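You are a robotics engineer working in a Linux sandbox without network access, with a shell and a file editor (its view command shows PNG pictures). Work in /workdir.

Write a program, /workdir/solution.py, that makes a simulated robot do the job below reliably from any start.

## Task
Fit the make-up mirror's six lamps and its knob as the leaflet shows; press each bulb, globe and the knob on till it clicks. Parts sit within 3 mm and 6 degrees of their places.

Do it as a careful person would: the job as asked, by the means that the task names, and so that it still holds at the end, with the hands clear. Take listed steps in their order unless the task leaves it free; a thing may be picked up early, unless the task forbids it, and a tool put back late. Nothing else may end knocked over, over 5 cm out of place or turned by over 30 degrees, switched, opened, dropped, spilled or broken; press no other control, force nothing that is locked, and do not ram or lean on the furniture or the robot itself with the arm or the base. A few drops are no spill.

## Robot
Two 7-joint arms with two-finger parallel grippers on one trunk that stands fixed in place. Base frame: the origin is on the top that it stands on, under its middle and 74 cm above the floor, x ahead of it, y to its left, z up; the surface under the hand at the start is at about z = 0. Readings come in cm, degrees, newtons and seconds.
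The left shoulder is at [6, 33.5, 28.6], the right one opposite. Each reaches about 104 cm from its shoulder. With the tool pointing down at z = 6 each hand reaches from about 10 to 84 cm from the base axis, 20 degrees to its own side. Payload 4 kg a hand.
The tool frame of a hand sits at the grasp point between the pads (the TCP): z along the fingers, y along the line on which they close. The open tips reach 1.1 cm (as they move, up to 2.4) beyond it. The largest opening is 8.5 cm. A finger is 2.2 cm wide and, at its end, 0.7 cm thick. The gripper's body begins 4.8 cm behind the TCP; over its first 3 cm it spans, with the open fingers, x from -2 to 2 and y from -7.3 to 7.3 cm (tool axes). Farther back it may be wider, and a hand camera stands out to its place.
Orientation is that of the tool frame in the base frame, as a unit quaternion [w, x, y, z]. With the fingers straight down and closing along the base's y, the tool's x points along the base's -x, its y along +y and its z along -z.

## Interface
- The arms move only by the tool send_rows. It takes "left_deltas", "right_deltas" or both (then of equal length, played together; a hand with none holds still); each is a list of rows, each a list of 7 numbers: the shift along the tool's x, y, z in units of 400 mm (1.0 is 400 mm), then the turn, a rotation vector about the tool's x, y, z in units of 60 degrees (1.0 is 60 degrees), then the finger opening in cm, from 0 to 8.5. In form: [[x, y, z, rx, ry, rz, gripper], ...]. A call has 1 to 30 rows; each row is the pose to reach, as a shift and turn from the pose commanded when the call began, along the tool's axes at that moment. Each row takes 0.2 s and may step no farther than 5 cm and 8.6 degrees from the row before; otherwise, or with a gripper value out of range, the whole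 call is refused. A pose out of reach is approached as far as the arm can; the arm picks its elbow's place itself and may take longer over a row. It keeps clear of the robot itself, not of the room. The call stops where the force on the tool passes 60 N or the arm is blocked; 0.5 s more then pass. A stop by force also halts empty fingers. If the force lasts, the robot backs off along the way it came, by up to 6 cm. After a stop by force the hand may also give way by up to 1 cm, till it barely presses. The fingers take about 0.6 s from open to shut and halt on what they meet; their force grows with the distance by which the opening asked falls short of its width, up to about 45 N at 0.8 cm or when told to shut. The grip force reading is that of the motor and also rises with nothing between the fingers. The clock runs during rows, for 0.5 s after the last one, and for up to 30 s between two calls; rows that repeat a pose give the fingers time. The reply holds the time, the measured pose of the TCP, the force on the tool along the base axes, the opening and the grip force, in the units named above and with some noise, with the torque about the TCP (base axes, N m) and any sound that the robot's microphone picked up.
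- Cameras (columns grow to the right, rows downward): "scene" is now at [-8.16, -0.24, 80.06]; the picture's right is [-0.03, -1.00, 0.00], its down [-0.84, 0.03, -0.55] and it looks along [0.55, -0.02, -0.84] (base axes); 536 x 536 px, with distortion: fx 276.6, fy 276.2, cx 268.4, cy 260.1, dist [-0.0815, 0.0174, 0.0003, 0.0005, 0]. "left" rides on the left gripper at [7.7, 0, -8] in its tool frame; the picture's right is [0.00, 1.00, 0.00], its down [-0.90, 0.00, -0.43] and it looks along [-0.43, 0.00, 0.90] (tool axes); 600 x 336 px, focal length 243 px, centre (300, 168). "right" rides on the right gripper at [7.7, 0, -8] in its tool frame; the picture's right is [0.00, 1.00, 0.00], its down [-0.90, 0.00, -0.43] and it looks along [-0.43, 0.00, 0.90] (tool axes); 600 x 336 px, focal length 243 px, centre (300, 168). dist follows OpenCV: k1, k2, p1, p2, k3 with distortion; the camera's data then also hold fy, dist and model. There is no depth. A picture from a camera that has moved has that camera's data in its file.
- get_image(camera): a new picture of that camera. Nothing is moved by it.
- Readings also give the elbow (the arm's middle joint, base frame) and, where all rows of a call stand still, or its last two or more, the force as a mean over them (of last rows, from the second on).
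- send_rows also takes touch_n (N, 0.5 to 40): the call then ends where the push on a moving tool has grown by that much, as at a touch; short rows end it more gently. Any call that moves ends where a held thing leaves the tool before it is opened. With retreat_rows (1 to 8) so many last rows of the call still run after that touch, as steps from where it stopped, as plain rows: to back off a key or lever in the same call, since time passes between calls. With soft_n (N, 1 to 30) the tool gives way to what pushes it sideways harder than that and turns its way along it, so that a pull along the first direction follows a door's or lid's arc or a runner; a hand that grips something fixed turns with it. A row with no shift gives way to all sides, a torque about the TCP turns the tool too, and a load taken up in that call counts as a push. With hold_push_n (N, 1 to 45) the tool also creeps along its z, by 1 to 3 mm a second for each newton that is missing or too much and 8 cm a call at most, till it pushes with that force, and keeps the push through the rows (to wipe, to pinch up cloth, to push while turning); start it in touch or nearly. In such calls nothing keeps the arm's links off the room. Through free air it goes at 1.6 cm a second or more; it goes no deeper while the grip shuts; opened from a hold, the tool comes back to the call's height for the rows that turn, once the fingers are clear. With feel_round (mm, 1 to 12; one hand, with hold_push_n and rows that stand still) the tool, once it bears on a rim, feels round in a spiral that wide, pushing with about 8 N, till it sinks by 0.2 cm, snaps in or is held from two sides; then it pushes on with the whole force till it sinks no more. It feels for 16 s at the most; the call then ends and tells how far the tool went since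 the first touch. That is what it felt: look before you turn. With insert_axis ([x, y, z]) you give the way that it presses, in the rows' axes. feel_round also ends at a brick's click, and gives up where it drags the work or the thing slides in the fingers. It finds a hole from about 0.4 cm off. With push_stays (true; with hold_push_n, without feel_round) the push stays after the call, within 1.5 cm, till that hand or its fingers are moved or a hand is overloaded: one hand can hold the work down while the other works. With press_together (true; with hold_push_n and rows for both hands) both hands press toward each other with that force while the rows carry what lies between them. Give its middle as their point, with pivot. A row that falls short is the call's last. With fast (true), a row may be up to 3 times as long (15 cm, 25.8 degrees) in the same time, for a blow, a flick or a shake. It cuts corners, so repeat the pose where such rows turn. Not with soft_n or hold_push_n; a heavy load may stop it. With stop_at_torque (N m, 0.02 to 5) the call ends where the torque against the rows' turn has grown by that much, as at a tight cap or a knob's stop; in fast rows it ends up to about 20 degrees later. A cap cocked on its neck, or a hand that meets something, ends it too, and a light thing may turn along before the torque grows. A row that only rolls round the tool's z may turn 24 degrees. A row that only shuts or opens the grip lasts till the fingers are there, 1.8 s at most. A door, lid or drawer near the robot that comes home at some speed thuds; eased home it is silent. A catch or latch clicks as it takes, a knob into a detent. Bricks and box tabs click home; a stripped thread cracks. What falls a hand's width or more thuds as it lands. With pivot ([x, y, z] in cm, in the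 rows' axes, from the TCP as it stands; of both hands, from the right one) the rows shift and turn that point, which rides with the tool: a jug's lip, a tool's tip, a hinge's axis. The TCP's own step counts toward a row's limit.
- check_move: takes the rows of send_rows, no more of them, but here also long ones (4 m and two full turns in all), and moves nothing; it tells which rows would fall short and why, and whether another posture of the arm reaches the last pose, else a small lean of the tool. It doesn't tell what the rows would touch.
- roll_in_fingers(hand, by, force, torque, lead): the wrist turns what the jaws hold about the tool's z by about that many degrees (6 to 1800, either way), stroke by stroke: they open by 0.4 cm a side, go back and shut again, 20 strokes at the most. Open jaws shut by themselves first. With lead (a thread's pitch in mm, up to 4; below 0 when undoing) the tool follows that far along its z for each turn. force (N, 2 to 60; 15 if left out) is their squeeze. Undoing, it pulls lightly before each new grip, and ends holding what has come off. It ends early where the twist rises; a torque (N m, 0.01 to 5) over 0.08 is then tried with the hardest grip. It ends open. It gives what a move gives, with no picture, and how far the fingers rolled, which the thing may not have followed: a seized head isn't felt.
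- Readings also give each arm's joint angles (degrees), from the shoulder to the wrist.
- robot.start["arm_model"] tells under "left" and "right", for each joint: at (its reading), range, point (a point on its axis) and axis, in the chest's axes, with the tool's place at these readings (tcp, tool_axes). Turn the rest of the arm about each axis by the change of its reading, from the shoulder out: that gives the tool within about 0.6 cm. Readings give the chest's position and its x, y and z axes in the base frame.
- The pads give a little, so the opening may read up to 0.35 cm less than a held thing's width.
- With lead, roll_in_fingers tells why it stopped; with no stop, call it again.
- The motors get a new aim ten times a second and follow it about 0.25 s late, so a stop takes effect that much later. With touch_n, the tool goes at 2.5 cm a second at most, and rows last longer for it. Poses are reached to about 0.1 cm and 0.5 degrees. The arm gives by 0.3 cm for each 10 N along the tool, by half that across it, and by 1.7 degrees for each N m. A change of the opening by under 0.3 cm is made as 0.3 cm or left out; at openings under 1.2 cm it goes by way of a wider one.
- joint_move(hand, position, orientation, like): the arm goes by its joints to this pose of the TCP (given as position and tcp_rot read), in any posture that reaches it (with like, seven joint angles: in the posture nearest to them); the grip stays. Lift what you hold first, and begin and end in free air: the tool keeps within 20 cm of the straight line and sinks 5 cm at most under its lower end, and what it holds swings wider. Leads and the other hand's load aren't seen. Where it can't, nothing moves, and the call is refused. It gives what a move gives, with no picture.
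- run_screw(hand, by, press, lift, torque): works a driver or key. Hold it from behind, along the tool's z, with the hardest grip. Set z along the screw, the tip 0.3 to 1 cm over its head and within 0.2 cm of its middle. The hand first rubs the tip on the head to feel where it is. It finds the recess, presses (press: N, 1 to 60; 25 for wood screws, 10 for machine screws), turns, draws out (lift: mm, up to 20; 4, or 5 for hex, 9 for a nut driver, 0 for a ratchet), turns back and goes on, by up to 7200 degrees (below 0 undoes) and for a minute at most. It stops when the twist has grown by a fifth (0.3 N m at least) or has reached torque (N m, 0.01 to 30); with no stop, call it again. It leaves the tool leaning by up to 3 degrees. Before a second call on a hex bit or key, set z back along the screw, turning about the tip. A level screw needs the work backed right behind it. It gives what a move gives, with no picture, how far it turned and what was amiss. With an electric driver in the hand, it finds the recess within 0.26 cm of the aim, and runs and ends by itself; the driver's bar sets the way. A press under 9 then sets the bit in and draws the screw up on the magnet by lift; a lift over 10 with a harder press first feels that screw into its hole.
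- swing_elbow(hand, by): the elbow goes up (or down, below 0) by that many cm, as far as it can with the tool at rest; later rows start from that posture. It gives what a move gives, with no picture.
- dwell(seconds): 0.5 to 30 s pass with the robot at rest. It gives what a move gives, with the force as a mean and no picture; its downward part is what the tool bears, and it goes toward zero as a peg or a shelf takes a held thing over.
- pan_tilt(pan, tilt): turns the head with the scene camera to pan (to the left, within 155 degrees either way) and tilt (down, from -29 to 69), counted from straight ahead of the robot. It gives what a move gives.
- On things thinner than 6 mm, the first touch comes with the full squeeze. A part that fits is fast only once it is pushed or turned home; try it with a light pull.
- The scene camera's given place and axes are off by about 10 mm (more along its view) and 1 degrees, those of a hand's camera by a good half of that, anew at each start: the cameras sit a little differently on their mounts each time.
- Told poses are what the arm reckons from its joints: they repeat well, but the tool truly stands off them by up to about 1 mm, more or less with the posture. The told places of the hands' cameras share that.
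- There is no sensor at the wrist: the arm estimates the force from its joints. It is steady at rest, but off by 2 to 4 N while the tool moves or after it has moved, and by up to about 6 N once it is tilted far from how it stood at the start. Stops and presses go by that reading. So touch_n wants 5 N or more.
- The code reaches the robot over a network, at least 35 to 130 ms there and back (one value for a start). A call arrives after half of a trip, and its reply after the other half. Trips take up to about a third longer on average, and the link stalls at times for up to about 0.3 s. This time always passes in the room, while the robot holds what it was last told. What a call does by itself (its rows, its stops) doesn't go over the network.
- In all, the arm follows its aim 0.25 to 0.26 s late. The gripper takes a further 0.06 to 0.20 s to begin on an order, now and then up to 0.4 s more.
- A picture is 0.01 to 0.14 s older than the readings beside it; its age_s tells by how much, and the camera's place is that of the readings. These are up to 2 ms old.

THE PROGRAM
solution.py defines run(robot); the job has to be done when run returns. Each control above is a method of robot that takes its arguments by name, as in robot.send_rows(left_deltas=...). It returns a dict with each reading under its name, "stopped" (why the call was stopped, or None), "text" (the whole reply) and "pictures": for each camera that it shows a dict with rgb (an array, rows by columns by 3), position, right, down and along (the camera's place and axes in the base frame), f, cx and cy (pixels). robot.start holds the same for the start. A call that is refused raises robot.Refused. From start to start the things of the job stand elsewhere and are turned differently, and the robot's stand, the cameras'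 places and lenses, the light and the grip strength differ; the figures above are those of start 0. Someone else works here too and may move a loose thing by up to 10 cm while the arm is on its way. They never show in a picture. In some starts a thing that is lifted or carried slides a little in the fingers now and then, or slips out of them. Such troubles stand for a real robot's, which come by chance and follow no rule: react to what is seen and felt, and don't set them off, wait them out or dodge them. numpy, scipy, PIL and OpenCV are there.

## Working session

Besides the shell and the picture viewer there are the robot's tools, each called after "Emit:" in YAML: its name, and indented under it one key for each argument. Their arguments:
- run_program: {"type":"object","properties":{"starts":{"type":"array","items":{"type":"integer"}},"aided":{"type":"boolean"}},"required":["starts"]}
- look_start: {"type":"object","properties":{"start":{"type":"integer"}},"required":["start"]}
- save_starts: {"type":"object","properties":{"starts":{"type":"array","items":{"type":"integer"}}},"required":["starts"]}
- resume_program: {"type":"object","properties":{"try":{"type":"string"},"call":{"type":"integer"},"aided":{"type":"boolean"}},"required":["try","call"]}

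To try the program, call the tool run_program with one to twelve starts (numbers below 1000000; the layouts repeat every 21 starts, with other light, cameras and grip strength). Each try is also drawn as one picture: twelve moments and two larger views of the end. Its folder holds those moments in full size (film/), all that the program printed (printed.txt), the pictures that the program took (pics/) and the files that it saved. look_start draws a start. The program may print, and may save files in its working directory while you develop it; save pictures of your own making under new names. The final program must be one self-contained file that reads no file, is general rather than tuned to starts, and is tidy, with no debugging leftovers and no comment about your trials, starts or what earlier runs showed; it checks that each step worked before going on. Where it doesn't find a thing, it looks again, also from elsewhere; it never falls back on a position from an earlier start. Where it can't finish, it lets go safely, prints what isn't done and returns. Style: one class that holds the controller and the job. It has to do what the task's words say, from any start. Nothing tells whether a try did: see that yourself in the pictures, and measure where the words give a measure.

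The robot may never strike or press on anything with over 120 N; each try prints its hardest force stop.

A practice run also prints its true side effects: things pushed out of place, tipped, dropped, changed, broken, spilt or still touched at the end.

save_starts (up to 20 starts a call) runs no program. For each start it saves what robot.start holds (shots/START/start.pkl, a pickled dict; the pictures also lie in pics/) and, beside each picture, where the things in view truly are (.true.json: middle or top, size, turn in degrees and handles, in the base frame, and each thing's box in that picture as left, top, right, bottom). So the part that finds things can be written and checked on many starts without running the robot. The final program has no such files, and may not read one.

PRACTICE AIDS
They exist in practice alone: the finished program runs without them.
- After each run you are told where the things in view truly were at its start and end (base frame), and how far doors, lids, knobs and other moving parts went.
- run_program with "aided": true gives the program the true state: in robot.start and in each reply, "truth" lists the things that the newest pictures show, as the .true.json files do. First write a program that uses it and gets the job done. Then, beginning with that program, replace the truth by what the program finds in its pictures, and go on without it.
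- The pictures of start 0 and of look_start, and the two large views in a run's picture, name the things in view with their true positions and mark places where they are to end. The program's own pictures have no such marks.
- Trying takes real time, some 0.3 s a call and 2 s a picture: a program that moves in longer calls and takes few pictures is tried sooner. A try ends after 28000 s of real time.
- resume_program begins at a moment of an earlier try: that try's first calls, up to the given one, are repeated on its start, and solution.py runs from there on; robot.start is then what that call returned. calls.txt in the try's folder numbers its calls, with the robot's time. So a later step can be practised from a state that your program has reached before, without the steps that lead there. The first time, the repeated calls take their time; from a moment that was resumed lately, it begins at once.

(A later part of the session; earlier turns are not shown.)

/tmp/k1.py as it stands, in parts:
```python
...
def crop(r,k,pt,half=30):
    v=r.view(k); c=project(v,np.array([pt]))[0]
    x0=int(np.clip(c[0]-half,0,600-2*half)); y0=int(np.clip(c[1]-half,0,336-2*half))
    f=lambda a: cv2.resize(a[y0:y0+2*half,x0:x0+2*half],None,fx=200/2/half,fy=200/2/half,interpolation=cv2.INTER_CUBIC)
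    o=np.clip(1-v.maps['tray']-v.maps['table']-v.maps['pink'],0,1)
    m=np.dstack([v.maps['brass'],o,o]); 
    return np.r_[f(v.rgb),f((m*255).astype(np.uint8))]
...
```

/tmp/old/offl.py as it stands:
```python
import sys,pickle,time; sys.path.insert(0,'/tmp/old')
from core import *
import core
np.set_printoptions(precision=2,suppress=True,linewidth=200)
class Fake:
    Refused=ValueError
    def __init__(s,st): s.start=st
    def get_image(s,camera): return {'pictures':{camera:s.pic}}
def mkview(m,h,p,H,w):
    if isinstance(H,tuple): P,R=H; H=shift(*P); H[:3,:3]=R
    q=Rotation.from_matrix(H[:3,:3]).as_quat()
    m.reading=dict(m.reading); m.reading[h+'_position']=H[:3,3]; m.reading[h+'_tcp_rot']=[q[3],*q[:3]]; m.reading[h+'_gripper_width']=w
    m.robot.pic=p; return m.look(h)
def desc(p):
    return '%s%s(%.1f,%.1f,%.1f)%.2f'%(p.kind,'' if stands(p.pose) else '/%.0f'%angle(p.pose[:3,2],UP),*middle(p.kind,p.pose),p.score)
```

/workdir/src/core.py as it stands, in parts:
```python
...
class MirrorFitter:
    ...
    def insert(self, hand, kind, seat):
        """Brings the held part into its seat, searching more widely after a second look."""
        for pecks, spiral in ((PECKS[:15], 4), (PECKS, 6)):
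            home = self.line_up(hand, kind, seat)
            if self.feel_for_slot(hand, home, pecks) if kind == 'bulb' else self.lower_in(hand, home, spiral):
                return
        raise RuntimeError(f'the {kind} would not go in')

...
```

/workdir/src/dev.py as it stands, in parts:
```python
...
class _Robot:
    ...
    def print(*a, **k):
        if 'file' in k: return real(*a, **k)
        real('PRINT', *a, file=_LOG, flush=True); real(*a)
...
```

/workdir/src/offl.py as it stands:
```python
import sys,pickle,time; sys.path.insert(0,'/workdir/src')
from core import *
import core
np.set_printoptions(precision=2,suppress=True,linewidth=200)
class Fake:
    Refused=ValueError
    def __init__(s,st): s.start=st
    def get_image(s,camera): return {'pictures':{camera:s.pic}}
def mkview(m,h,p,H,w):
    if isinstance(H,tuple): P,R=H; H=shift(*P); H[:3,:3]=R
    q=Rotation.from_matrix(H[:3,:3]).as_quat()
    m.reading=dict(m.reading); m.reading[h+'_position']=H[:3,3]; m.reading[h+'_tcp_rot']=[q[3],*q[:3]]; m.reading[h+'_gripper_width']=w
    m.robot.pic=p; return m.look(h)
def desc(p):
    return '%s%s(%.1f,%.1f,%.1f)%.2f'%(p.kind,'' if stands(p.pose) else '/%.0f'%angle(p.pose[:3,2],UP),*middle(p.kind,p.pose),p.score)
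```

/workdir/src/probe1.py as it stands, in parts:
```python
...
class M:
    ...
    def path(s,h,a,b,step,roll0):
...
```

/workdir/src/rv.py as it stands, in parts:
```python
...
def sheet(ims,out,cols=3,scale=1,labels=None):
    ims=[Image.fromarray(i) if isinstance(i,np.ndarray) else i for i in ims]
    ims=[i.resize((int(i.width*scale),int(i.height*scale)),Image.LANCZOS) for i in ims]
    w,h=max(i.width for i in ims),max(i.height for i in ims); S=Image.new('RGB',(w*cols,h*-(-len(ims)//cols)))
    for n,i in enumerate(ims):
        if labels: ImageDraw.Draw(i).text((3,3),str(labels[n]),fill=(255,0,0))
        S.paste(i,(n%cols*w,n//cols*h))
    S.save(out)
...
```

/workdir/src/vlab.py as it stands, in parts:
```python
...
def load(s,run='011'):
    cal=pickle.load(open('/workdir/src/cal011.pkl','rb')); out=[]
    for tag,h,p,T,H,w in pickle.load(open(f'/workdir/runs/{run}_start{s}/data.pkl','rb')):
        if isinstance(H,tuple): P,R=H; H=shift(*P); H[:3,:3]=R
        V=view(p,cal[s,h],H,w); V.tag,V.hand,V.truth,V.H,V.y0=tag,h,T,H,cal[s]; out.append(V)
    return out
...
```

Emit:
run_program:
  starts: [301,302,303,304,305,306,307,308,309,310,311,312]

```text
start 301: the program ran to its end; ended at 1066 s after 677 calls; force stops 0; side effects: none; picture: runs/032_start301/film.png
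truly, at the start (base frame, cm): lamp collar middle [37.2, -38.1, 1.0], turned 90.0 degrees; lamp collar middle [44.7, -38.0, 1.0], turned 90.0 degrees; lamp collar middle [52.2, -38.0, 1.0], turned 90.0 degrees; lamp collar middle [44.1, 32.9, 1.0], turned 115.0 degrees; lamp collar middle [38.6, 40.6, 0.5], turned -149.0 degrees; lamp collar middle [46.0, 41.3, 0.5], turned -20.0 degrees; plug-in bulb middle [29.2, -45.2, 0.8], turned -69.0 degrees; opal globe middle [37.3, -45.5, 3.2], turned 90.0 degrees; plug-in bulb middle [44.7, -31.8, 2.6], turned -180.0 degrees; opal globe middle [44.8, -45.4, 3.2], turned 90.0 degrees; plug-in bulb middle [52.2, -31.8, 2.6], turned -180.0 degrees; opal globe middle [52.3, -45.4, 3.2], turned 90.0 degrees; plug-in bulb middle [36.5, 19.3, 2.6], turned 180.0 degrees; opal globe middle [36.5, 32.9, 3.2], turned 90.0 degrees; plug-in bulb middle [60.3, 30.8, 1.3], turned -29.0 degrees; opal globe middle [56.7, 41.1, 2.7], turned -77.0 degrees
truly, at the end (base frame, cm): lamp collar middle [38.0, -19.6, 3.7], turned 136.0 degrees; lamp collar middle [47.0, -19.7, 3.7], turned 106.0 degrees; lamp collar middle [56.0, -19.6, 3.7], turned 106.0 degrees; lamp collar middle [47.1, 7.7, 3.7], turned 85.0 degrees; lamp collar middle [38.0, 7.6, 3.7], turned 151.0 degrees; lamp collar middle [56.1, 7.6, 3.7], turned -79.0 degrees; opal globe middle [38.0, -19.7, 6.9], turned 136.0 degrees; opal globe middle [47.0, -19.7, 6.9], turned 121.0 degrees; opal globe middle [56.0, -19.7, 6.9], turned 123.0 degrees; opal globe middle [47.0, 7.7, 6.9], turned 61.0 degrees; opal globe middle [56.0, 7.7, 6.9], turned -136.0 degrees; opal globe middle [38.0, 7.7, 6.9], turned 45.0 degrees; dimmer knob middle [58.6, -6.0, 4.1], turned 60.0 degrees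; teal tray middle [47.7, -39.0, 0.8], turned 90.0 degrees; purple tray middle [47.0, 26.5, 0.8], turned 90.0 degrees
trying again: the collar is no longer under the hand
trying again: the fingers did not get down beside the bulb
all six lamps and the knob are fitted

start 302: the program ran to its end; ended at 918 s after 589 calls; force stops 0; side effects: none; picture: runs/032_start302/film.png
truly, at the start (base frame, cm): lamp collar middle [36.5, -37.5, 1.0], turned 90.0 degrees; lamp collar middle [44.0, -37.5, 1.0], turned 90.0 degrees; lamp collar middle [51.5, -37.5, 1.0], turned 90.0 degrees; lamp collar middle [35.2, 24.0, 1.0], turned 14.0 degrees; lamp collar middle [36.6, 33.1, 1.0], turned -178.0 degrees; lamp collar middle [51.5, 25.5, 1.0], turned 90.0 degrees; plug-in bulb middle [36.5, -31.3, 2.6], turned 180.0 degrees; opal globe middle [36.5, -44.9, 3.2], turned 90.0 degrees; plug-in bulb middle [44.0, -31.3, 2.6], turned 180.0 degrees; opal globe middle [44.0, -44.9, 3.2], turned 90.0 degrees; plug-in bulb middle [51.5, -31.3, 2.6], turned 180.0 degrees; opal globe middle [51.5, -44.9, 3.2], turned 90.0 degrees; plug-in bulb middle [36.5, 19.3, 2.6], turned 180.0 degrees; opal globe middle [54.4, 41.2, 2.7], turned 93.0 degrees; plug-in bulb middle [40.7, 20.4, 1.3], turned -80.0 degrees; opal globe middle [44.6, 41.2, 2.7], turned 11.0 degrees
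truly, at the end (base frame, cm): lamp collar middle [38.0, -19.6, 3.7], turned 135.0 degrees; lamp collar middle [47.0, -19.6, 3.7], turned 120.0 degrees; lamp collar middle [56.0, -19.6, 3.7], turned 120.0 degrees; lamp collar middle [38.1, 7.7, 3.7], turned -31.0 degrees; lamp collar middle [47.0, 7.6, 3.7], turned 136.0 degrees; lamp collar middle [56.1, 7.7, 3.7], turned 60.0 degrees; opal globe middle [38.0, -19.7, 6.9], turned 135.0 degrees; opal globe middle [47.0, -19.7, 6.9], turned 135.0 degrees; opal globe middle [56.0, -19.7, 6.9], turned 135.0 degrees; opal globe middle [47.0, 7.7, 6.9], turned 47.0 degrees; opal globe middle [38.0, 7.7, 6.9], turned -33.0 degrees; opal globe middle [56.0, 7.7, 6.9], turned -61.0 degrees; dimmer knob middle [58.6, -6.0, 4.1], turned 150.0 degrees; teal tray middle [47.0, -38.5, 0.8], turned 90.0 degrees; purple tray middle [47.0, 26.5, 0.8], turned 90.0 degrees
all six lamps and the knob are fitted

start 303: the program ran to its end; ended at 919 s after 596 calls; force stops 0; side effects: none; picture: runs/032_start303/film.png
truly, at the start (base frame, cm): lamp collar middle [37.7, -37.5, 1.0], turned 88.0 degrees; lamp collar middle [45.2, -37.8, 1.0], turned 88.0 degrees; lamp collar middle [52.7, -38.2, 1.0], turned 88.0 degrees; lamp collar middle [44.0, 25.8, 1.0], turned 165.0 degrees; lamp collar middle [55.8, 41.3, 0.5], turned -7.0 degrees; lamp collar middle [51.5, 25.5, 1.0], turned 90.0 degrees; plug-in bulb middle [38.0, -31.3, 2.6], turned 178.0 degrees; opal globe middle [37.4, -44.9, 3.2], turned 88.0 degrees; plug-in bulb middle [45.4, -31.7, 2.6], turned 178.0 degrees; opal globe middle [44.9, -45.2, 3.2], turned 88.0 degrees; plug-in bulb middle [52.9, -32.0, 2.6], turned 178.0 degrees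; opal globe middle [52.4, -45.6, 3.2], turned 88.0 degrees; plug-in bulb middle [26.6, 24.0, 0.8], turned 167.0 degrees; opal globe middle [36.5, 32.9, 3.2], turned 90.0 degrees; plug-in bulb middle [55.3, 20.0, 1.3], turned 62.0 degrees; opal globe middle [42.6, 41.3, 2.7], turned -91.0 degrees
truly, at the end (base frame, cm): lamp collar middle [38.0, -19.7, 3.7], turned 133.0 degrees; lamp collar middle [47.0, -19.6, 3.7], turned 118.0 degrees; lamp collar middle [56.0, -19.7, 3.7], turned 118.0 degrees; lamp collar middle [38.0, 7.6, 3.7], turned 135.0 degrees; lamp collar middle [56.0, 7.6, 3.7], turned -52.0 degrees; lamp collar middle [47.0, 7.6, 3.7], turned 60.0 degrees; opal globe middle [38.0, -19.7, 6.9], turned 134.0 degrees; opal globe middle [47.0, -19.7, 6.9], turned 133.0 degrees; opal globe middle [56.0, -19.7, 6.9], turned 132.0 degrees; opal globe middle [38.0, 7.7, 6.9], turned 60.0 degrees; opal globe middle [47.0, 7.7, 6.9], turned -137.0 degrees; opal globe middle [56.0, 7.7, 6.9], turned -77.0 degrees; dimmer knob middle [58.6, -6.0, 4.1], turned 45.0 degrees; teal tray middle [48.1, -39.0, 0.8], turned 88.0 degrees; purple tray middle [47.0, 26.5, 0.8], turned 90.0 degrees
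trying again: the bulb is no longer under the hand
all six lamps and the knob are fitted

start 304: the program ran to its end; ended at 972 s after 639 calls; force stops 0; side effects: none; picture: runs/032_start304/film.png
truly, at the start (base frame, cm): lamp collar middle [37.2, -37.5, 1.0], turned 91.0 degrees; lamp collar middle [44.7, -37.4, 1.0], turned 91.0 degrees; lamp collar middle [52.2, -37.3, 1.0], turned 91.0 degrees; lamp collar middle [36.5, 25.5, 1.0], turned 90.0 degrees; lamp collar middle [44.0, 25.5, 1.0], turned 90.0 degrees; lamp collar middle [50.2, 25.5, 1.0], turned 12.0 degrees; plug-in bulb middle [37.1, -31.3, 2.6], turned -179.0 degrees; opal globe middle [37.3, -44.9, 3.2], turned 91.0 degrees; plug-in bulb middle [44.6, -31.2, 2.6], turned -179.0 degrees; opal globe middle [44.8, -44.8, 3.2], turned 91.0 degrees; plug-in bulb middle [52.1, -31.1, 2.6], turned -179.0 degrees; opal globe middle [52.3, -44.7, 3.2], turned 91.0 degrees; plug-in bulb middle [30.4, 23.5, 0.8], turned 146.0 degrees; opal globe middle [43.9, 41.1, 2.7], turned -120.0 degrees; plug-in bulb middle [33.8, 34.5, 1.3], turned 158.0 degrees; opal globe middle [44.0, 32.9, 3.2], turned 90.0 degrees
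truly, at the end (base frame, cm): lamp collar middle [38.0, -19.6, 3.7], turned 136.0 degrees; lamp collar middle [47.0, -19.7, 3.7], turned 121.0 degrees; lamp collar middle [56.0, -19.6, 3.7], turned 106.0 degrees; lamp collar middle [38.0, 7.6, 3.7], turned 60.0 degrees; lamp collar middle [47.0, 7.6, 3.7], turned 60.0 degrees; lamp collar middle [56.0, 7.6, 3.7], turned -18.0 degrees; opal globe middle [38.0, -19.7, 6.9], turned 136.0 degrees; opal globe middle [47.0, -19.7, 6.9], turned 136.0 degrees; opal globe middle [56.0, -19.7, 6.9], turned 135.0 degrees; opal globe middle [38.0, 7.7, 6.9], turned -165.0 degrees; opal globe middle [47.0, 7.7, 6.9], turned 60.0 degrees; opal globe middle [56.0, 7.7, 6.9], turned -63.0 degrees; dimmer knob middle [58.6, -6.0, 4.1], turned -174.0 degrees; teal tray middle [47.6, -38.4, 0.8], turned 91.0 degrees; purple tray middle [47.0, 26.5, 0.8], turned 90.0 degrees
trying again: the collar is no longer under the hand
all six lamps and the knob are fitted

start 305: the program ran to its end; ended at 947 s after 616 calls; force stops 0; side effects: none; picture: runs/032_start305/film.png
truly, at the start (base frame, cm): lamp collar middle [38.0, -27.9, 1.0], turned 89.0 degrees; lamp collar middle [45.5, -28.0, 1.0], turned 89.0 degrees; lamp collar middle [53.0, -28.1, 1.0], turned 89.0 degrees; lamp collar middle [43.5, 36.2, 1.0], turned 118.0 degrees; lamp collar middle [58.8, 37.7, 1.0], turned -30.0 degrees; lamp collar middle [51.5, 35.5, 1.0], turned 90.0 degrees; plug-in bulb middle [38.1, -21.7, 2.6], turned 179.0 degrees; opal globe middle [37.9, -35.3, 3.2], turned 89.0 degrees; plug-in bulb middle [45.6, -21.8, 2.6], turned 179.0 degrees; opal globe middle [45.4, -35.4, 3.2], turned 89.0 degrees; plug-in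 bulb middle [53.1, -21.9, 2.6], turned 179.0 degrees; opal globe middle [52.9, -35.5, 3.2], turned 89.0 degrees; plug-in bulb middle [27.8, 32.7, 0.8], turned 149.0 degrees; opal globe middle [36.5, 42.9, 3.2], turned 90.0 degrees; plug-in bulb middle [45.9, 30.9, 1.3], turned 4.0 degrees; opal globe middle [44.0, 42.9, 3.2], turned 90.0 degrees
truly, at the end (base frame, cm): lamp collar middle [38.0, -9.7, 3.7], turned 119.0 degrees; lamp collar middle [47.0, -9.6, 3.7], turned 104.0 degrees; lamp collar middle [56.0, -9.6, 3.7], turned 104.0 degrees; lamp collar middle [38.0, 17.7, 3.7], turned 88.0 degrees; lamp collar middle [56.1, 17.7, 3.7], turned -75.0 degrees; lamp collar middle [47.0, 17.6, 3.7], turned 60.0 degrees; opal globe middle [38.0, -9.7, 6.9], turned 136.0 degrees; opal globe middle [47.0, -9.7, 6.9], turned 134.0 degrees; opal globe middle [56.0, -9.7, 6.9], turned 120.0 degrees; opal globe middle [38.0, 17.7, 6.9], turned 45.0 degrees; opal globe middle [47.0, 17.7, 6.9], turned 61.0 degrees; opal globe middle [56.0, 17.7, 6.9], turned -141.0 degrees; dimmer knob middle [58.6, 4.0, 4.1], turned 13.0 degrees; purple tray middle [47.0, 36.5, 0.8], turned 90.0 degrees; teal tray middle [48.4, -29.0, 0.8], turned 89.0 degrees
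trying again: the bulb is no longer under the hand
all six lamps and the knob are fitted

start 306: the program ran to its end; ended at 946 s after 615 calls; force stops 0; side effects: none; picture: runs/032_start306/film.png
truly, at the start (base frame, cm): lamp collar middle [36.1, -38.6, 1.0], turned 91.0 degrees; lamp collar middle [43.6, -38.5, 1.0], turned 91.0 degrees; lamp collar middle [51.1, -38.5, 1.0], turned 91.0 degrees; lamp collar middle [39.2, 41.3, 0.5], turned -10.0 degrees; lamp collar middle [58.5, 41.3, 0.5], turned 70.0 degrees; lamp collar middle [34.7, 25.4, 1.0], turned 2.0 degrees; plug-in bulb middle [36.0, -32.4, 2.6], turned -179.0 degrees; opal globe middle [36.2, -46.0, 3.2], turned 91.0 degrees; plug-in bulb middle [43.5, -32.3, 2.6], turned -179.0 degrees; opal globe middle [43.7, -45.9, 3.2], turned 91.0 degrees; plug-in bulb middle [51.0, -32.3, 2.6], turned -179.0 degrees; opal globe middle [51.2, -45.9, 3.2], turned 91.0 degrees; plug-in bulb middle [36.5, 19.3, 2.6], turned 180.0 degrees; opal globe middle [36.5, 32.9, 3.2], turned 90.0 degrees; plug-in bulb middle [55.2, 17.1, 1.3], turned -83.0 degrees; opal globe middle [44.6, 27.9, 3.2], turned -16.0 degrees
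truly, at the end (base frame, cm): lamp collar middle [38.1, -19.7, 3.7], turned 135.0 degrees; lamp collar middle [47.0, -19.7, 3.7], turned 120.0 degrees; lamp collar middle [56.0, -19.7, 3.7], turned 120.0 degrees; lamp collar middle [47.0, 7.7, 3.7], turned -70.0 degrees; lamp collar middle [55.9, 7.7, 3.7], turned 24.0 degrees; lamp collar middle [38.0, 7.6, 3.7], turned -55.0 degrees; opal globe middle [38.0, -19.7, 6.9], turned 135.0 degrees; opal globe middle [47.0, -19.7, 6.9], turned 135.0 degrees; opal globe middle [56.0, -19.7, 6.9], turned 135.0 degrees; opal globe middle [38.0, 7.7, 6.9], turned 45.0 degrees; opal globe middle [47.0, 7.7, 6.9], turned -51.0 degrees; opal globe middle [56.0, 7.7, 6.9], turned 155.0 degrees; dimmer knob middle [58.6, -6.0, 4.1], turned 147.0 degrees; teal tray middle [46.5, -39.5, 0.8], turned 91.0 degrees; purple tray middle [47.0, 26.5, 0.8], turned 90.0 degrees
trying again: the globe is no longer under the hand
all six lamps and the knob are fitted

start 307: the program ran to its end; ended at 960 s after 630 calls; force stops 0; side effects: none; picture: runs/032_start307/film.png
truly, at the start (base frame, cm): lamp collar middle [36.5, -27.5, 1.0], turned 90.0 degrees; lamp collar middle [44.0, -27.5, 1.0], turned 90.0 degrees; lamp collar middle [51.5, -27.5, 1.0], turned 90.0 degrees; lamp collar middle [36.5, 35.5, 1.0], turned 90.0 degrees; lamp collar middle [44.0, 35.5, 1.0], turned 90.0 degrees; lamp collar middle [53.1, 33.5, 1.0], turned 99.0 degrees; plug-in bulb middle [36.5, -21.3, 2.6], turned 180.0 degrees; opal globe middle [36.5, -34.9, 3.2], turned 90.0 degrees; plug-in bulb middle [44.0, -21.3, 2.6], turned 180.0 degrees; opal globe middle [44.0, -34.9, 3.2], turned 90.0 degrees; plug-in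 bulb middle [51.5, -21.3, 2.6], turned 180.0 degrees; opal globe middle [51.5, -34.9, 3.2], turned 90.0 degrees; plug-in bulb middle [26.6, 34.1, 0.8], turned 154.0 degrees; opal globe middle [36.5, 42.9, 3.2], turned 90.0 degrees; plug-in bulb middle [58.3, 31.2, 1.3], turned 120.0 degrees; opal globe middle [58.2, 43.6, 3.2], turned -11.0 degrees
truly, at the end (base frame, cm): lamp collar middle [38.0, -9.7, 3.7], turned 120.0 degrees; lamp collar middle [47.0, -9.7, 3.7], turned 105.0 degrees; lamp collar middle [56.0, -9.6, 3.7], turned 105.0 degrees; lamp collar middle [38.0, 17.6, 3.7], turned 75.0 degrees; lamp collar middle [47.0, 17.6, 3.7], turned 60.0 degrees; lamp collar middle [56.0, 17.6, 3.7], turned 68.0 degrees; opal globe middle [38.0, -9.7, 6.9], turned 134.0 degrees; opal globe middle [47.0, -9.7, 6.9], turned 135.0 degrees; opal globe middle [56.0, -9.7, 6.9], turned 111.0 degrees; opal globe middle [38.0, 17.7, 6.9], turned 45.0 degrees; opal globe middle [56.0, 17.7, 6.9], turned -43.0 degrees; opal globe middle [47.0, 17.7, 6.9], turned 27.0 degrees; dimmer knob middle [58.6, 4.0, 4.1], turned 34.0 degrees; purple tray middle [47.0, 36.5, 0.8], turned 90.0 degrees; teal tray middle [46.9, -28.5, 0.8], turned 90.0 degrees
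trying again: the bulb is no longer under the hand
all six lamps and the knob are fitted

start 308: the program ran to its end; ended at 978 s after 637 calls; force stops 0; side effects: none; picture: runs/032_start308/film.png
truly, at the start (base frame, cm): lamp collar middle [36.5, -37.5, 1.0], turned 90.0 degrees; lamp collar middle [44.0, -37.5, 1.0], turned 90.0 degrees; lamp collar middle [51.5, -37.5, 1.0], turned 90.0 degrees; lamp collar middle [36.5, 25.5, 1.0], turned 90.0 degrees; lamp collar middle [49.4, 40.9, 0.5], turned 100.0 degrees; lamp collar middle [46.5, 23.0, 1.0], turned -165.0 degrees; plug-in bulb middle [36.5, -31.3, 2.6], turned -180.0 degrees; opal globe middle [36.5, -44.9, 3.2], turned 90.0 degrees; plug-in bulb middle [44.0, -31.3, 2.6], turned 180.0 degrees; opal globe middle [44.0, -44.9, 3.2], turned 90.0 degrees; plug-in bulb middle [51.5, -31.3, 2.6], turned -180.0 degrees; opal globe middle [51.5, -44.9, 3.2], turned 90.0 degrees; plug-in bulb middle [26.7, 26.9, 0.8], turned -30.0 degrees; opal globe middle [40.0, 40.7, 2.7], turned 16.0 degrees; plug-in bulb middle [34.3, 34.7, 1.3], turned 3.0 degrees; opal globe middle [44.0, 32.9, 3.2], turned 90.0 degrees
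truly, at the end (base frame, cm): lamp collar middle [38.1, -19.7, 3.7], turned 135.0 degrees; lamp collar middle [47.0, -19.7, 3.7], turned 120.0 degrees; lamp collar middle [56.0, -19.7, 3.7], turned 105.0 degrees; lamp collar middle [38.0, 7.7, 3.7], turned 60.0 degrees; lamp collar middle [56.0, 7.6, 3.7], turned 40.0 degrees; lamp collar middle [47.1, 7.7, 3.7], turned 165.0 degrees; opal globe middle [38.0, -19.7, 6.9], turned 135.0 degrees; opal globe middle [47.0, -19.7, 6.9], turned 135.0 degrees; opal globe middle [56.0, -19.7, 6.9], turned 135.0 degrees; opal globe middle [38.0, 7.7, 6.9], turned -45.0 degrees; opal globe middle [47.0, 7.7, 6.9], turned 44.0 degrees; opal globe middle [56.0, 7.7, 6.9], turned 135.0 degrees; dimmer knob middle [58.6, -6.0, 4.1], turned -43.0 degrees; teal tray middle [46.9, -38.5, 0.8], turned 90.0 degrees; purple tray middle [47.2, 26.4, 0.8], turned 90.0 degrees
trying again: the fingers did not close properly on the bulb
all six lamps and the knob are fitted

start 309: the program ran to its end; ended at 1023 s after 659 calls; force stops 0; side effects: none; picture: runs/032_start309/film.png
truly, at the start (base frame, cm): lamp collar middle [38.6, -27.8, 1.0], turned 88.0 degrees; lamp collar middle [46.1, -28.0, 1.0], turned 88.0 degrees; lamp collar middle [53.6, -28.2, 1.0], turned 88.0 degrees; lamp collar middle [35.2, 50.2, 0.5], turned 131.0 degrees; lamp collar middle [49.5, 33.3, 1.0], turned 98.0 degrees; lamp collar middle [57.8, 43.1, 1.0], turned 88.0 degrees; plug-in bulb middle [38.7, -21.6, 2.6], turned 178.0 degrees; opal globe middle [38.4, -35.2, 3.2], turned 88.0 degrees; plug-in bulb middle [46.2, -21.8, 2.6], turned 178.0 degrees; opal globe middle [45.9, -35.4, 3.2], turned 88.0 degrees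; plug-in bulb middle [53.7, -22.0, 2.6], turned 178.0 degrees; opal globe middle [53.4, -35.6, 3.2], turned 88.0 degrees; plug-in bulb middle [33.4, 34.6, 1.3], turned 172.0 degrees; opal globe middle [36.5, 42.9, 3.2], turned 90.0 degrees; plug-in bulb middle [48.4, 27.8, 1.3], turned -111.0 degrees; opal globe middle [44.0, 42.9, 3.2], turned 90.0 degrees
truly, at the end (base frame, cm): lamp collar middle [38.0, -9.7, 3.7], turned 119.0 degrees; lamp collar middle [47.0, -9.7, 3.7], turned 92.0 degrees; lamp collar middle [56.0, -9.6, 3.7], turned 104.0 degrees; lamp collar middle [38.0, 17.6, 3.7], turned 71.0 degrees; lamp collar middle [47.0, 17.6, 3.7], turned 67.0 degrees; lamp collar middle [56.0, 17.6, 3.7], turned 58.0 degrees; opal globe middle [38.0, -9.7, 6.9], turned 127.0 degrees; opal globe middle [47.0, -9.7, 6.9], turned 133.0 degrees; opal globe middle [56.0, -9.7, 6.9], turned 133.0 degrees; opal globe middle [38.0, 17.7, 6.9], turned 45.0 degrees; opal globe middle [47.0, 17.7, 6.9], turned 59.0 degrees; opal globe middle [56.0, 17.7, 6.9], turned -105.0 degrees; dimmer knob middle [58.6, 4.0, 4.1], turned 21.0 degrees; purple tray middle [47.0, 36.5, 0.8], turned 90.0 degrees; teal tray middle [49.0, -29.1, 0.8], turned 88.0 degrees
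trying again: the bulb is no longer under the hand
trying again: the bulb slipped out of the left hand
all six lamps and the knob are fitted

start 310: the program ran to its end; ended at 1001 s after 662 calls; force stops 0; side effects: none; picture: runs/032_start310/film.png
truly, at the start (base frame, cm): lamp collar middle [36.4, -27.7, 1.0], turned 88.0 degrees; lamp collar middle [43.9, -27.9, 1.0], turned 88.0 degrees; lamp collar middle [51.4, -28.2, 1.0], turned 88.0 degrees; lamp collar middle [36.5, 35.5, 1.0], turned 90.0 degrees; lamp collar middle [48.5, 51.0, 0.5], turned -51.0 degrees; lamp collar middle [57.8, 38.5, 1.0], turned -101.0 degrees; plug-in bulb middle [36.6, -21.5, 2.6], turned 178.0 degrees; opal globe middle [36.2, -35.1, 3.2], turned 88.0 degrees; plug-in bulb middle [44.1, -21.7, 2.6], turned 178.0 degrees; opal globe middle [43.7, -35.3, 3.2], turned 88.0 degrees; plug-in bulb middle [51.6, -22.0, 2.6], turned 178.0 degrees; opal globe middle [51.1, -35.6, 3.2], turned 88.0 degrees; plug-in bulb middle [36.5, 29.3, 2.6], turned 180.0 degrees; opal globe middle [36.5, 42.9, 3.2], turned 90.0 degrees; plug-in bulb middle [41.7, 27.7, 1.3], turned -119.0 degrees; opal globe middle [36.6, 51.3, 2.7], turned 14.0 degrees
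truly, at the end (base frame, cm): lamp collar middle [38.0, -9.7, 3.7], turned 118.0 degrees; lamp collar middle [47.0, -9.7, 3.7], turned 118.0 degrees; lamp collar middle [56.0, -9.6, 3.7], turned 117.0 degrees; lamp collar middle [37.9, 17.6, 3.7], turned 44.0 degrees; lamp collar middle [46.9, 17.7, 3.7], turned -111.0 degrees; lamp collar middle [56.0, 17.6, 3.7], turned -147.0 degrees; opal globe middle [38.0, -9.7, 6.9], turned 134.0 degrees; opal globe middle [47.0, -9.7, 6.9], turned 133.0 degrees; opal globe middle [56.0, -9.7, 6.9], turned 133.0 degrees; opal globe middle [38.0, 17.7, 6.9], turned 45.0 degrees; opal globe middle [47.0, 17.7, 6.9], turned -32.0 degrees; opal globe middle [56.0, 17.7, 6.9], turned 66.0 degrees; dimmer knob middle [58.6, 4.0, 4.1], turned -161.0 degrees; purple tray middle [47.0, 36.5, 0.8], turned 90.0 degrees; teal tray middle [46.8, -29.0, 0.8], turned 88.0 degrees
trying again: the bulb slipped out of the left hand
all six lamps and the knob are fitted

start 311: the program ran to its end; ended at 1110 s after 657 calls; force stops 0; side effects: none; picture: runs/032_start311/film.png
truly, at the start (base frame, cm): lamp collar middle [35.7, -38.2, 1.0], turned 89.0 degrees; lamp collar middle [43.2, -38.3, 1.0], turned 89.0 degrees; lamp collar middle [50.7, -38.3, 1.0], turned 89.0 degrees; lamp collar middle [55.0, 41.3, 0.5], turned 114.0 degrees; lamp collar middle [44.0, 25.5, 1.0], turned 90.0 degrees; lamp collar middle [50.1, 23.0, 1.0], turned 175.0 degrees; plug-in bulb middle [35.8, -32.0, 2.6], turned 179.0 degrees; opal globe middle [35.6, -45.6, 3.2], turned 89.0 degrees; plug-in bulb middle [43.3, -32.1, 2.6], turned 179.0 degrees; opal globe middle [43.1, -45.7, 3.2], turned 89.0 degrees; plug-in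 bulb middle [50.8, -32.1, 2.6], turned 179.0 degrees; opal globe middle [50.6, -45.7, 3.2], turned 89.0 degrees; plug-in bulb middle [25.8, 24.3, 0.8], turned 144.0 degrees; opal globe middle [46.8, 40.9, 2.7], turned -164.0 degrees; plug-in bulb middle [60.6, 18.6, 1.3], turned -171.0 degrees; opal globe middle [36.5, 25.7, 3.2], turned -36.0 degrees
truly, at the end (base frame, cm): lamp collar middle [38.0, -19.7, 3.7], turned 135.0 degrees; lamp collar middle [47.0, -19.6, 3.7], turned 120.0 degrees; lamp collar middle [56.0, -19.6, 3.7], turned 105.0 degrees; lamp collar middle [56.0, 7.8, 3.7], turned 70.0 degrees; lamp collar middle [38.0, 7.7, 3.7], turned 46.0 degrees; lamp collar middle [46.9, 7.7, 3.7], turned 145.0 degrees; opal globe middle [38.0, -19.7, 6.9], turned 136.0 degrees; opal globe middle [47.0, -19.7, 6.9], turned 135.0 degrees; opal globe middle [56.0, -19.7, 6.9], turned 135.0 degrees; opal globe middle [46.9, 7.7, 6.9], turned 150.0 degrees; opal globe middle [37.9, 7.7, 6.9], turned -65.0 degrees; opal globe middle [55.9, 7.7, 6.9], turned 74.0 degrees; dimmer knob middle [58.6, -6.0, 4.1], turned -2.0 degrees; teal tray middle [46.1, -39.3, 0.8], turned 90.0 degrees; purple tray middle [47.0, 26.5, 0.8], turned 90.0 degrees
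all six lamps and the knob are fitted

start 312: the program ran to its end; ended at 953 s after 604 calls; force stops 0; side effects: none; picture: runs/032_start312/film.png
truly, at the start (base frame, cm): lamp collar middle [38.4, -37.8, 1.0], turned 90.0 degrees; lamp collar middle [45.9, -37.8, 1.0], turned 90.0 degrees; lamp collar middle [53.4, -37.7, 1.0], turned 90.0 degrees; lamp collar middle [41.8, 25.5, 1.0], turned -179.0 degrees; lamp collar middle [37.2, 40.9, 0.5], turned -79.0 degrees; lamp collar middle [51.3, 28.2, 1.0], turned -7.0 degrees; plug-in bulb middle [38.4, -31.6, 2.6], turned -180.0 degrees; opal globe middle [38.5, -45.2, 3.2], turned 90.0 degrees; plug-in bulb middle [45.9, -31.6, 2.6], turned -180.0 degrees; opal globe middle [46.0, -45.2, 3.2], turned 90.0 degrees; plug-in bulb middle [53.4, -31.5, 2.6], turned -180.0 degrees; opal globe middle [53.5, -45.1, 3.2], turned 90.0 degrees; plug-in bulb middle [29.2, 22.8, 0.8], turned 32.0 degrees; opal globe middle [36.5, 32.9, 3.2], turned 90.0 degrees; plug-in bulb middle [47.7, 18.8, 1.3], turned 74.0 degrees; opal globe middle [44.0, 32.9, 3.2], turned 90.0 degrees
truly, at the end (base frame, cm): lamp collar middle [38.0, -19.7, 3.7], turned 135.0 degrees; lamp collar middle [47.0, -19.7, 3.7], turned 120.0 degrees; lamp collar middle [56.0, -19.6, 3.7], turned 120.0 degrees; lamp collar middle [47.0, 7.6, 3.7], turned 151.0 degrees; lamp collar middle [38.1, 7.7, 3.7], turned -155.0 degrees; lamp collar middle [56.0, 7.6, 3.7], turned -38.0 degrees; opal globe middle [38.0, -19.7, 6.9], turned 135.0 degrees; opal globe middle [47.0, -19.7, 6.9], turned 135.0 degrees; opal globe middle [56.0, -19.7, 6.9], turned 135.0 degrees; opal globe middle [38.0, 7.7, 6.9], turned 60.0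 degrees; opal globe middle [47.0, 7.7, 6.9], turned 44.0 degrees; opal globe middle [56.0, 7.7, 6.9], turned -26.0 degrees; dimmer knob middle [58.6, -6.0, 4.1], turned 137.0 degrees; teal tray middle [48.9, -38.7, 0.8], turned 90.0 degrees; purple tray middle [47.0, 26.5, 0.8], turned 90.0 degrees
all six lamps and the knob are fitted
```

```bash
cd /workdir && cmp solution.py src/core.py && cmp solution.py runs/032_start312/solution.py && echo "solution.py = the file that was run"; ls runs | tail -13; ls runs/032_start309 runs/032_start309/film; for s in 301 302 303 304 305 306 307 308 309 310 311 312; do echo "$s: $(tr '\n' '|' < runs/032_start$s/printed.txt)"; done; head -5 runs/032_start309/calls.txt
```

```text
solution.py = the file that was run
031_start150
032_start301
032_start302
032_start303
032_start304
032_start305
032_start306
032_start307
032_start308
032_start309
032_start310
032_start311
032_start312
runs/032_start309:
calls.txt
film
film.png
pics
printed.txt
solution.py

runs/032_start309/film:
00_0s.png
01_43s.png
02_78s.png
03_118s.png
04_168s.png
05_236s.png
06_330s.png
07_468s.png
08_645s.png
09_755s.png
10_886s.png
11_1023s.png
301: trying again: the collar is no longer under the hand|trying again: the fingers did not get down beside the bulb|all six lamps and the knob are fitted|
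302: all six lamps and the knob are fitted|
303: trying again: the bulb is no longer under the hand|all six lamps and the knob are fitted|
304: trying again: the collar is no longer under the hand|all six lamps and the knob are fitted|
305: trying again: the bulb is no longer under the hand|all six lamps and the knob are fitted|
306: trying again: the globe is no longer under the hand|all six lamps and the knob are fitted|
307: trying again: the bulb is no longer under the hand|all six lamps and the knob are fitted|
308: trying again: the fingers did not close properly on the bulb|all six lamps and the knob are fitted|
309: trying again: the bulb is no longer under the hand|trying again: the bulb slipped out of the left hand|all six lamps and the knob are fitted|
310: trying again: the bulb slipped out of the left hand|all six lamps and the knob are fitted|
311: all six lamps and the knob are fitted|
312: all six lamps and the knob are fitted|
1 3.4 s send_rows
2 9.0 s joint_move
3 13.2 s send_rows
4 17.6 s send_rows
5 17.7 s get_image
```

View /workdir/runs/032_start309/film.png

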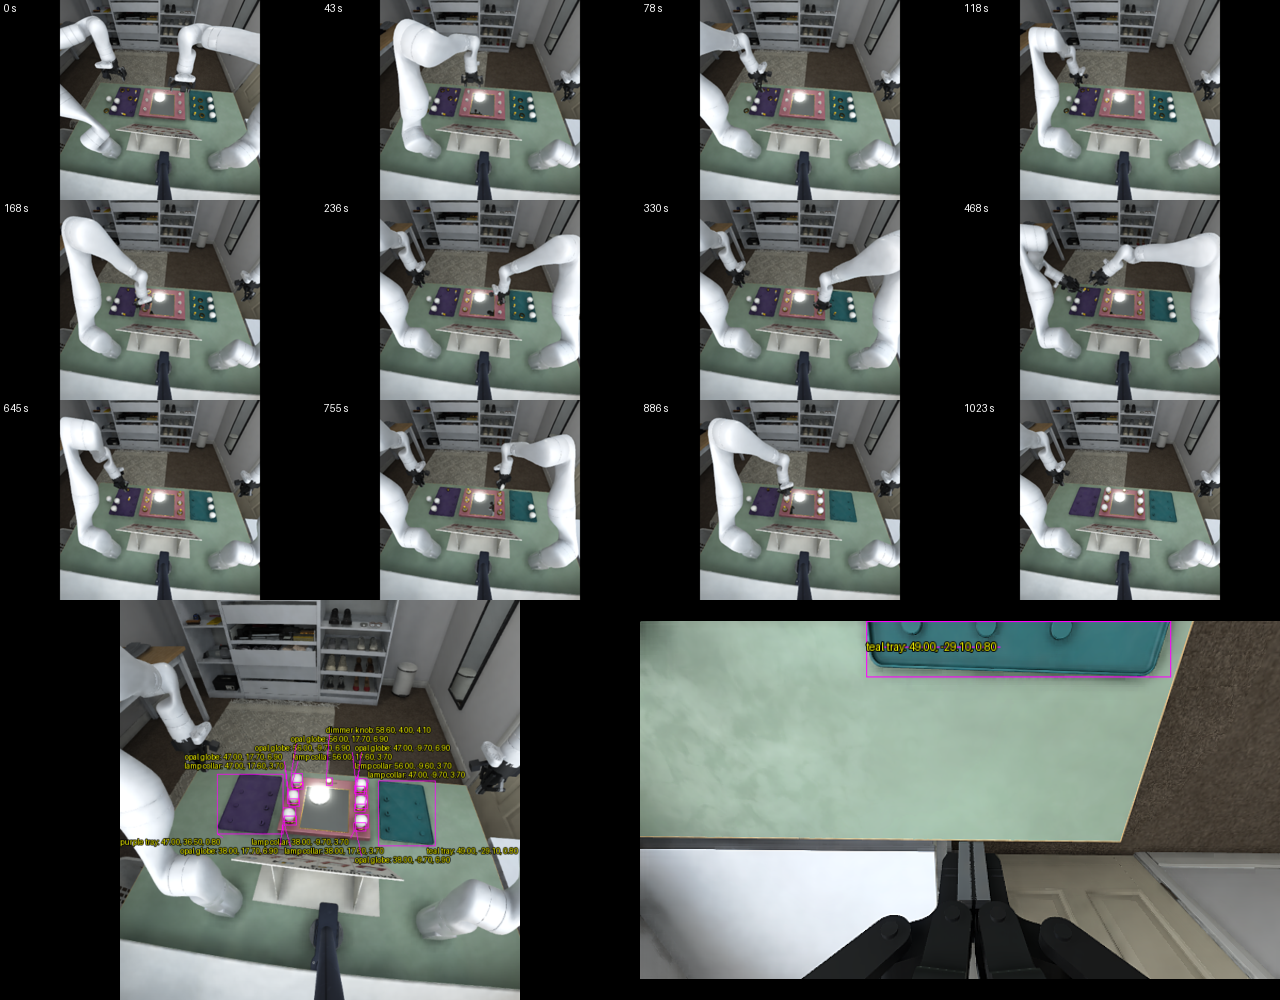

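```bash
cd /workdir && cat > /tmp/e1.py <<'E'
import sys,glob; sys.path.insert(0,'/workdir/src')
from rv import *
ims=[];lab=[]
for s in range(301,313):
    f=sorted(glob.glob('runs/032_start%d/film/*.png'%s))[-1]; im=Image.open(f).convert('RGB'); w,h=im.size
    ims.append(im.crop((int(.15*w),int(.33*h),int(.9*w),int(.78*h))).resize((480,288),Image.LANCZOS)); lab.append(s)
sheet(ims,'/workdir/v/s.png',3,1,lab)
E
python3 /tmp/e1.py
cat > /tmp/e2.py <<'E'
# the picture at which a pick was broken off: a low picture that is followed by survey pictures
import sys,glob,json,os; sys.path.insert(0,'/workdir/src')
from rv import *
ims=[];lab=[]
for s in (301,303,304,305,306,307,308,309,310):
    fs=sorted([f for f in glob.glob('runs/032_start%d/pics/*.json'%s) if not os.path.basename(f).startswith('000')],key=lambda f:int(os.path.basename(f).split('_')[0]))
    z=[json.load(open(f)) for f in fs]
    key=[k for k in z[0] if 'pos' in k][0]; z=[j[key][2] for j in z]
    for i in range(22,len(z)-1):
        if z[i+1]>28 and z[i]<26:
            for j in (i-1,i):
                ims.append(Image.open(fs[j][:-4]+'png').convert('RGB').crop((150,0,450,300))); lab.append('%d %s z%.0f'%(s,os.path.basename(fs[j])[:-5],z[j]))
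print(lab); sheet(ims,'/workdir/v/t.png',6,0.8,lab)
E
python3 /tmp/e2.py
```

```text
['301 370_left z20', '301 374_left z13', '301 400_left z13', '301 403_left z11', '301 466_right z11', '301 470_right z9', '303 297_left z20', '303 300_left z13', '304 108_left z17', '304 112_left z12', '304 371_left z13', '304 374_left z11', '304 439_left z14', '304 442_left z12', '305 210_left z20', '305 214_left z13', '306 378_left z13', '306 381_left z11', '306 530_left z21', '306 533_left z17', '307 209_left z20', '307 212_left z13', '307 421_left z13', '307 424_left z11', '308 296_left z13', '308 299_left z11', '308 430_left z8', '308 433_left z6', '309 305_left z20', '309 308_left z13', '309 428_left z13', '309 431_left z11', '309 454_left z13', '309 457_left z11', '310 382_left z13', '310 386_left z11', '310 409_left z13', '310 412_left z11', '310 438_left z13', '310 441_left z11']
```

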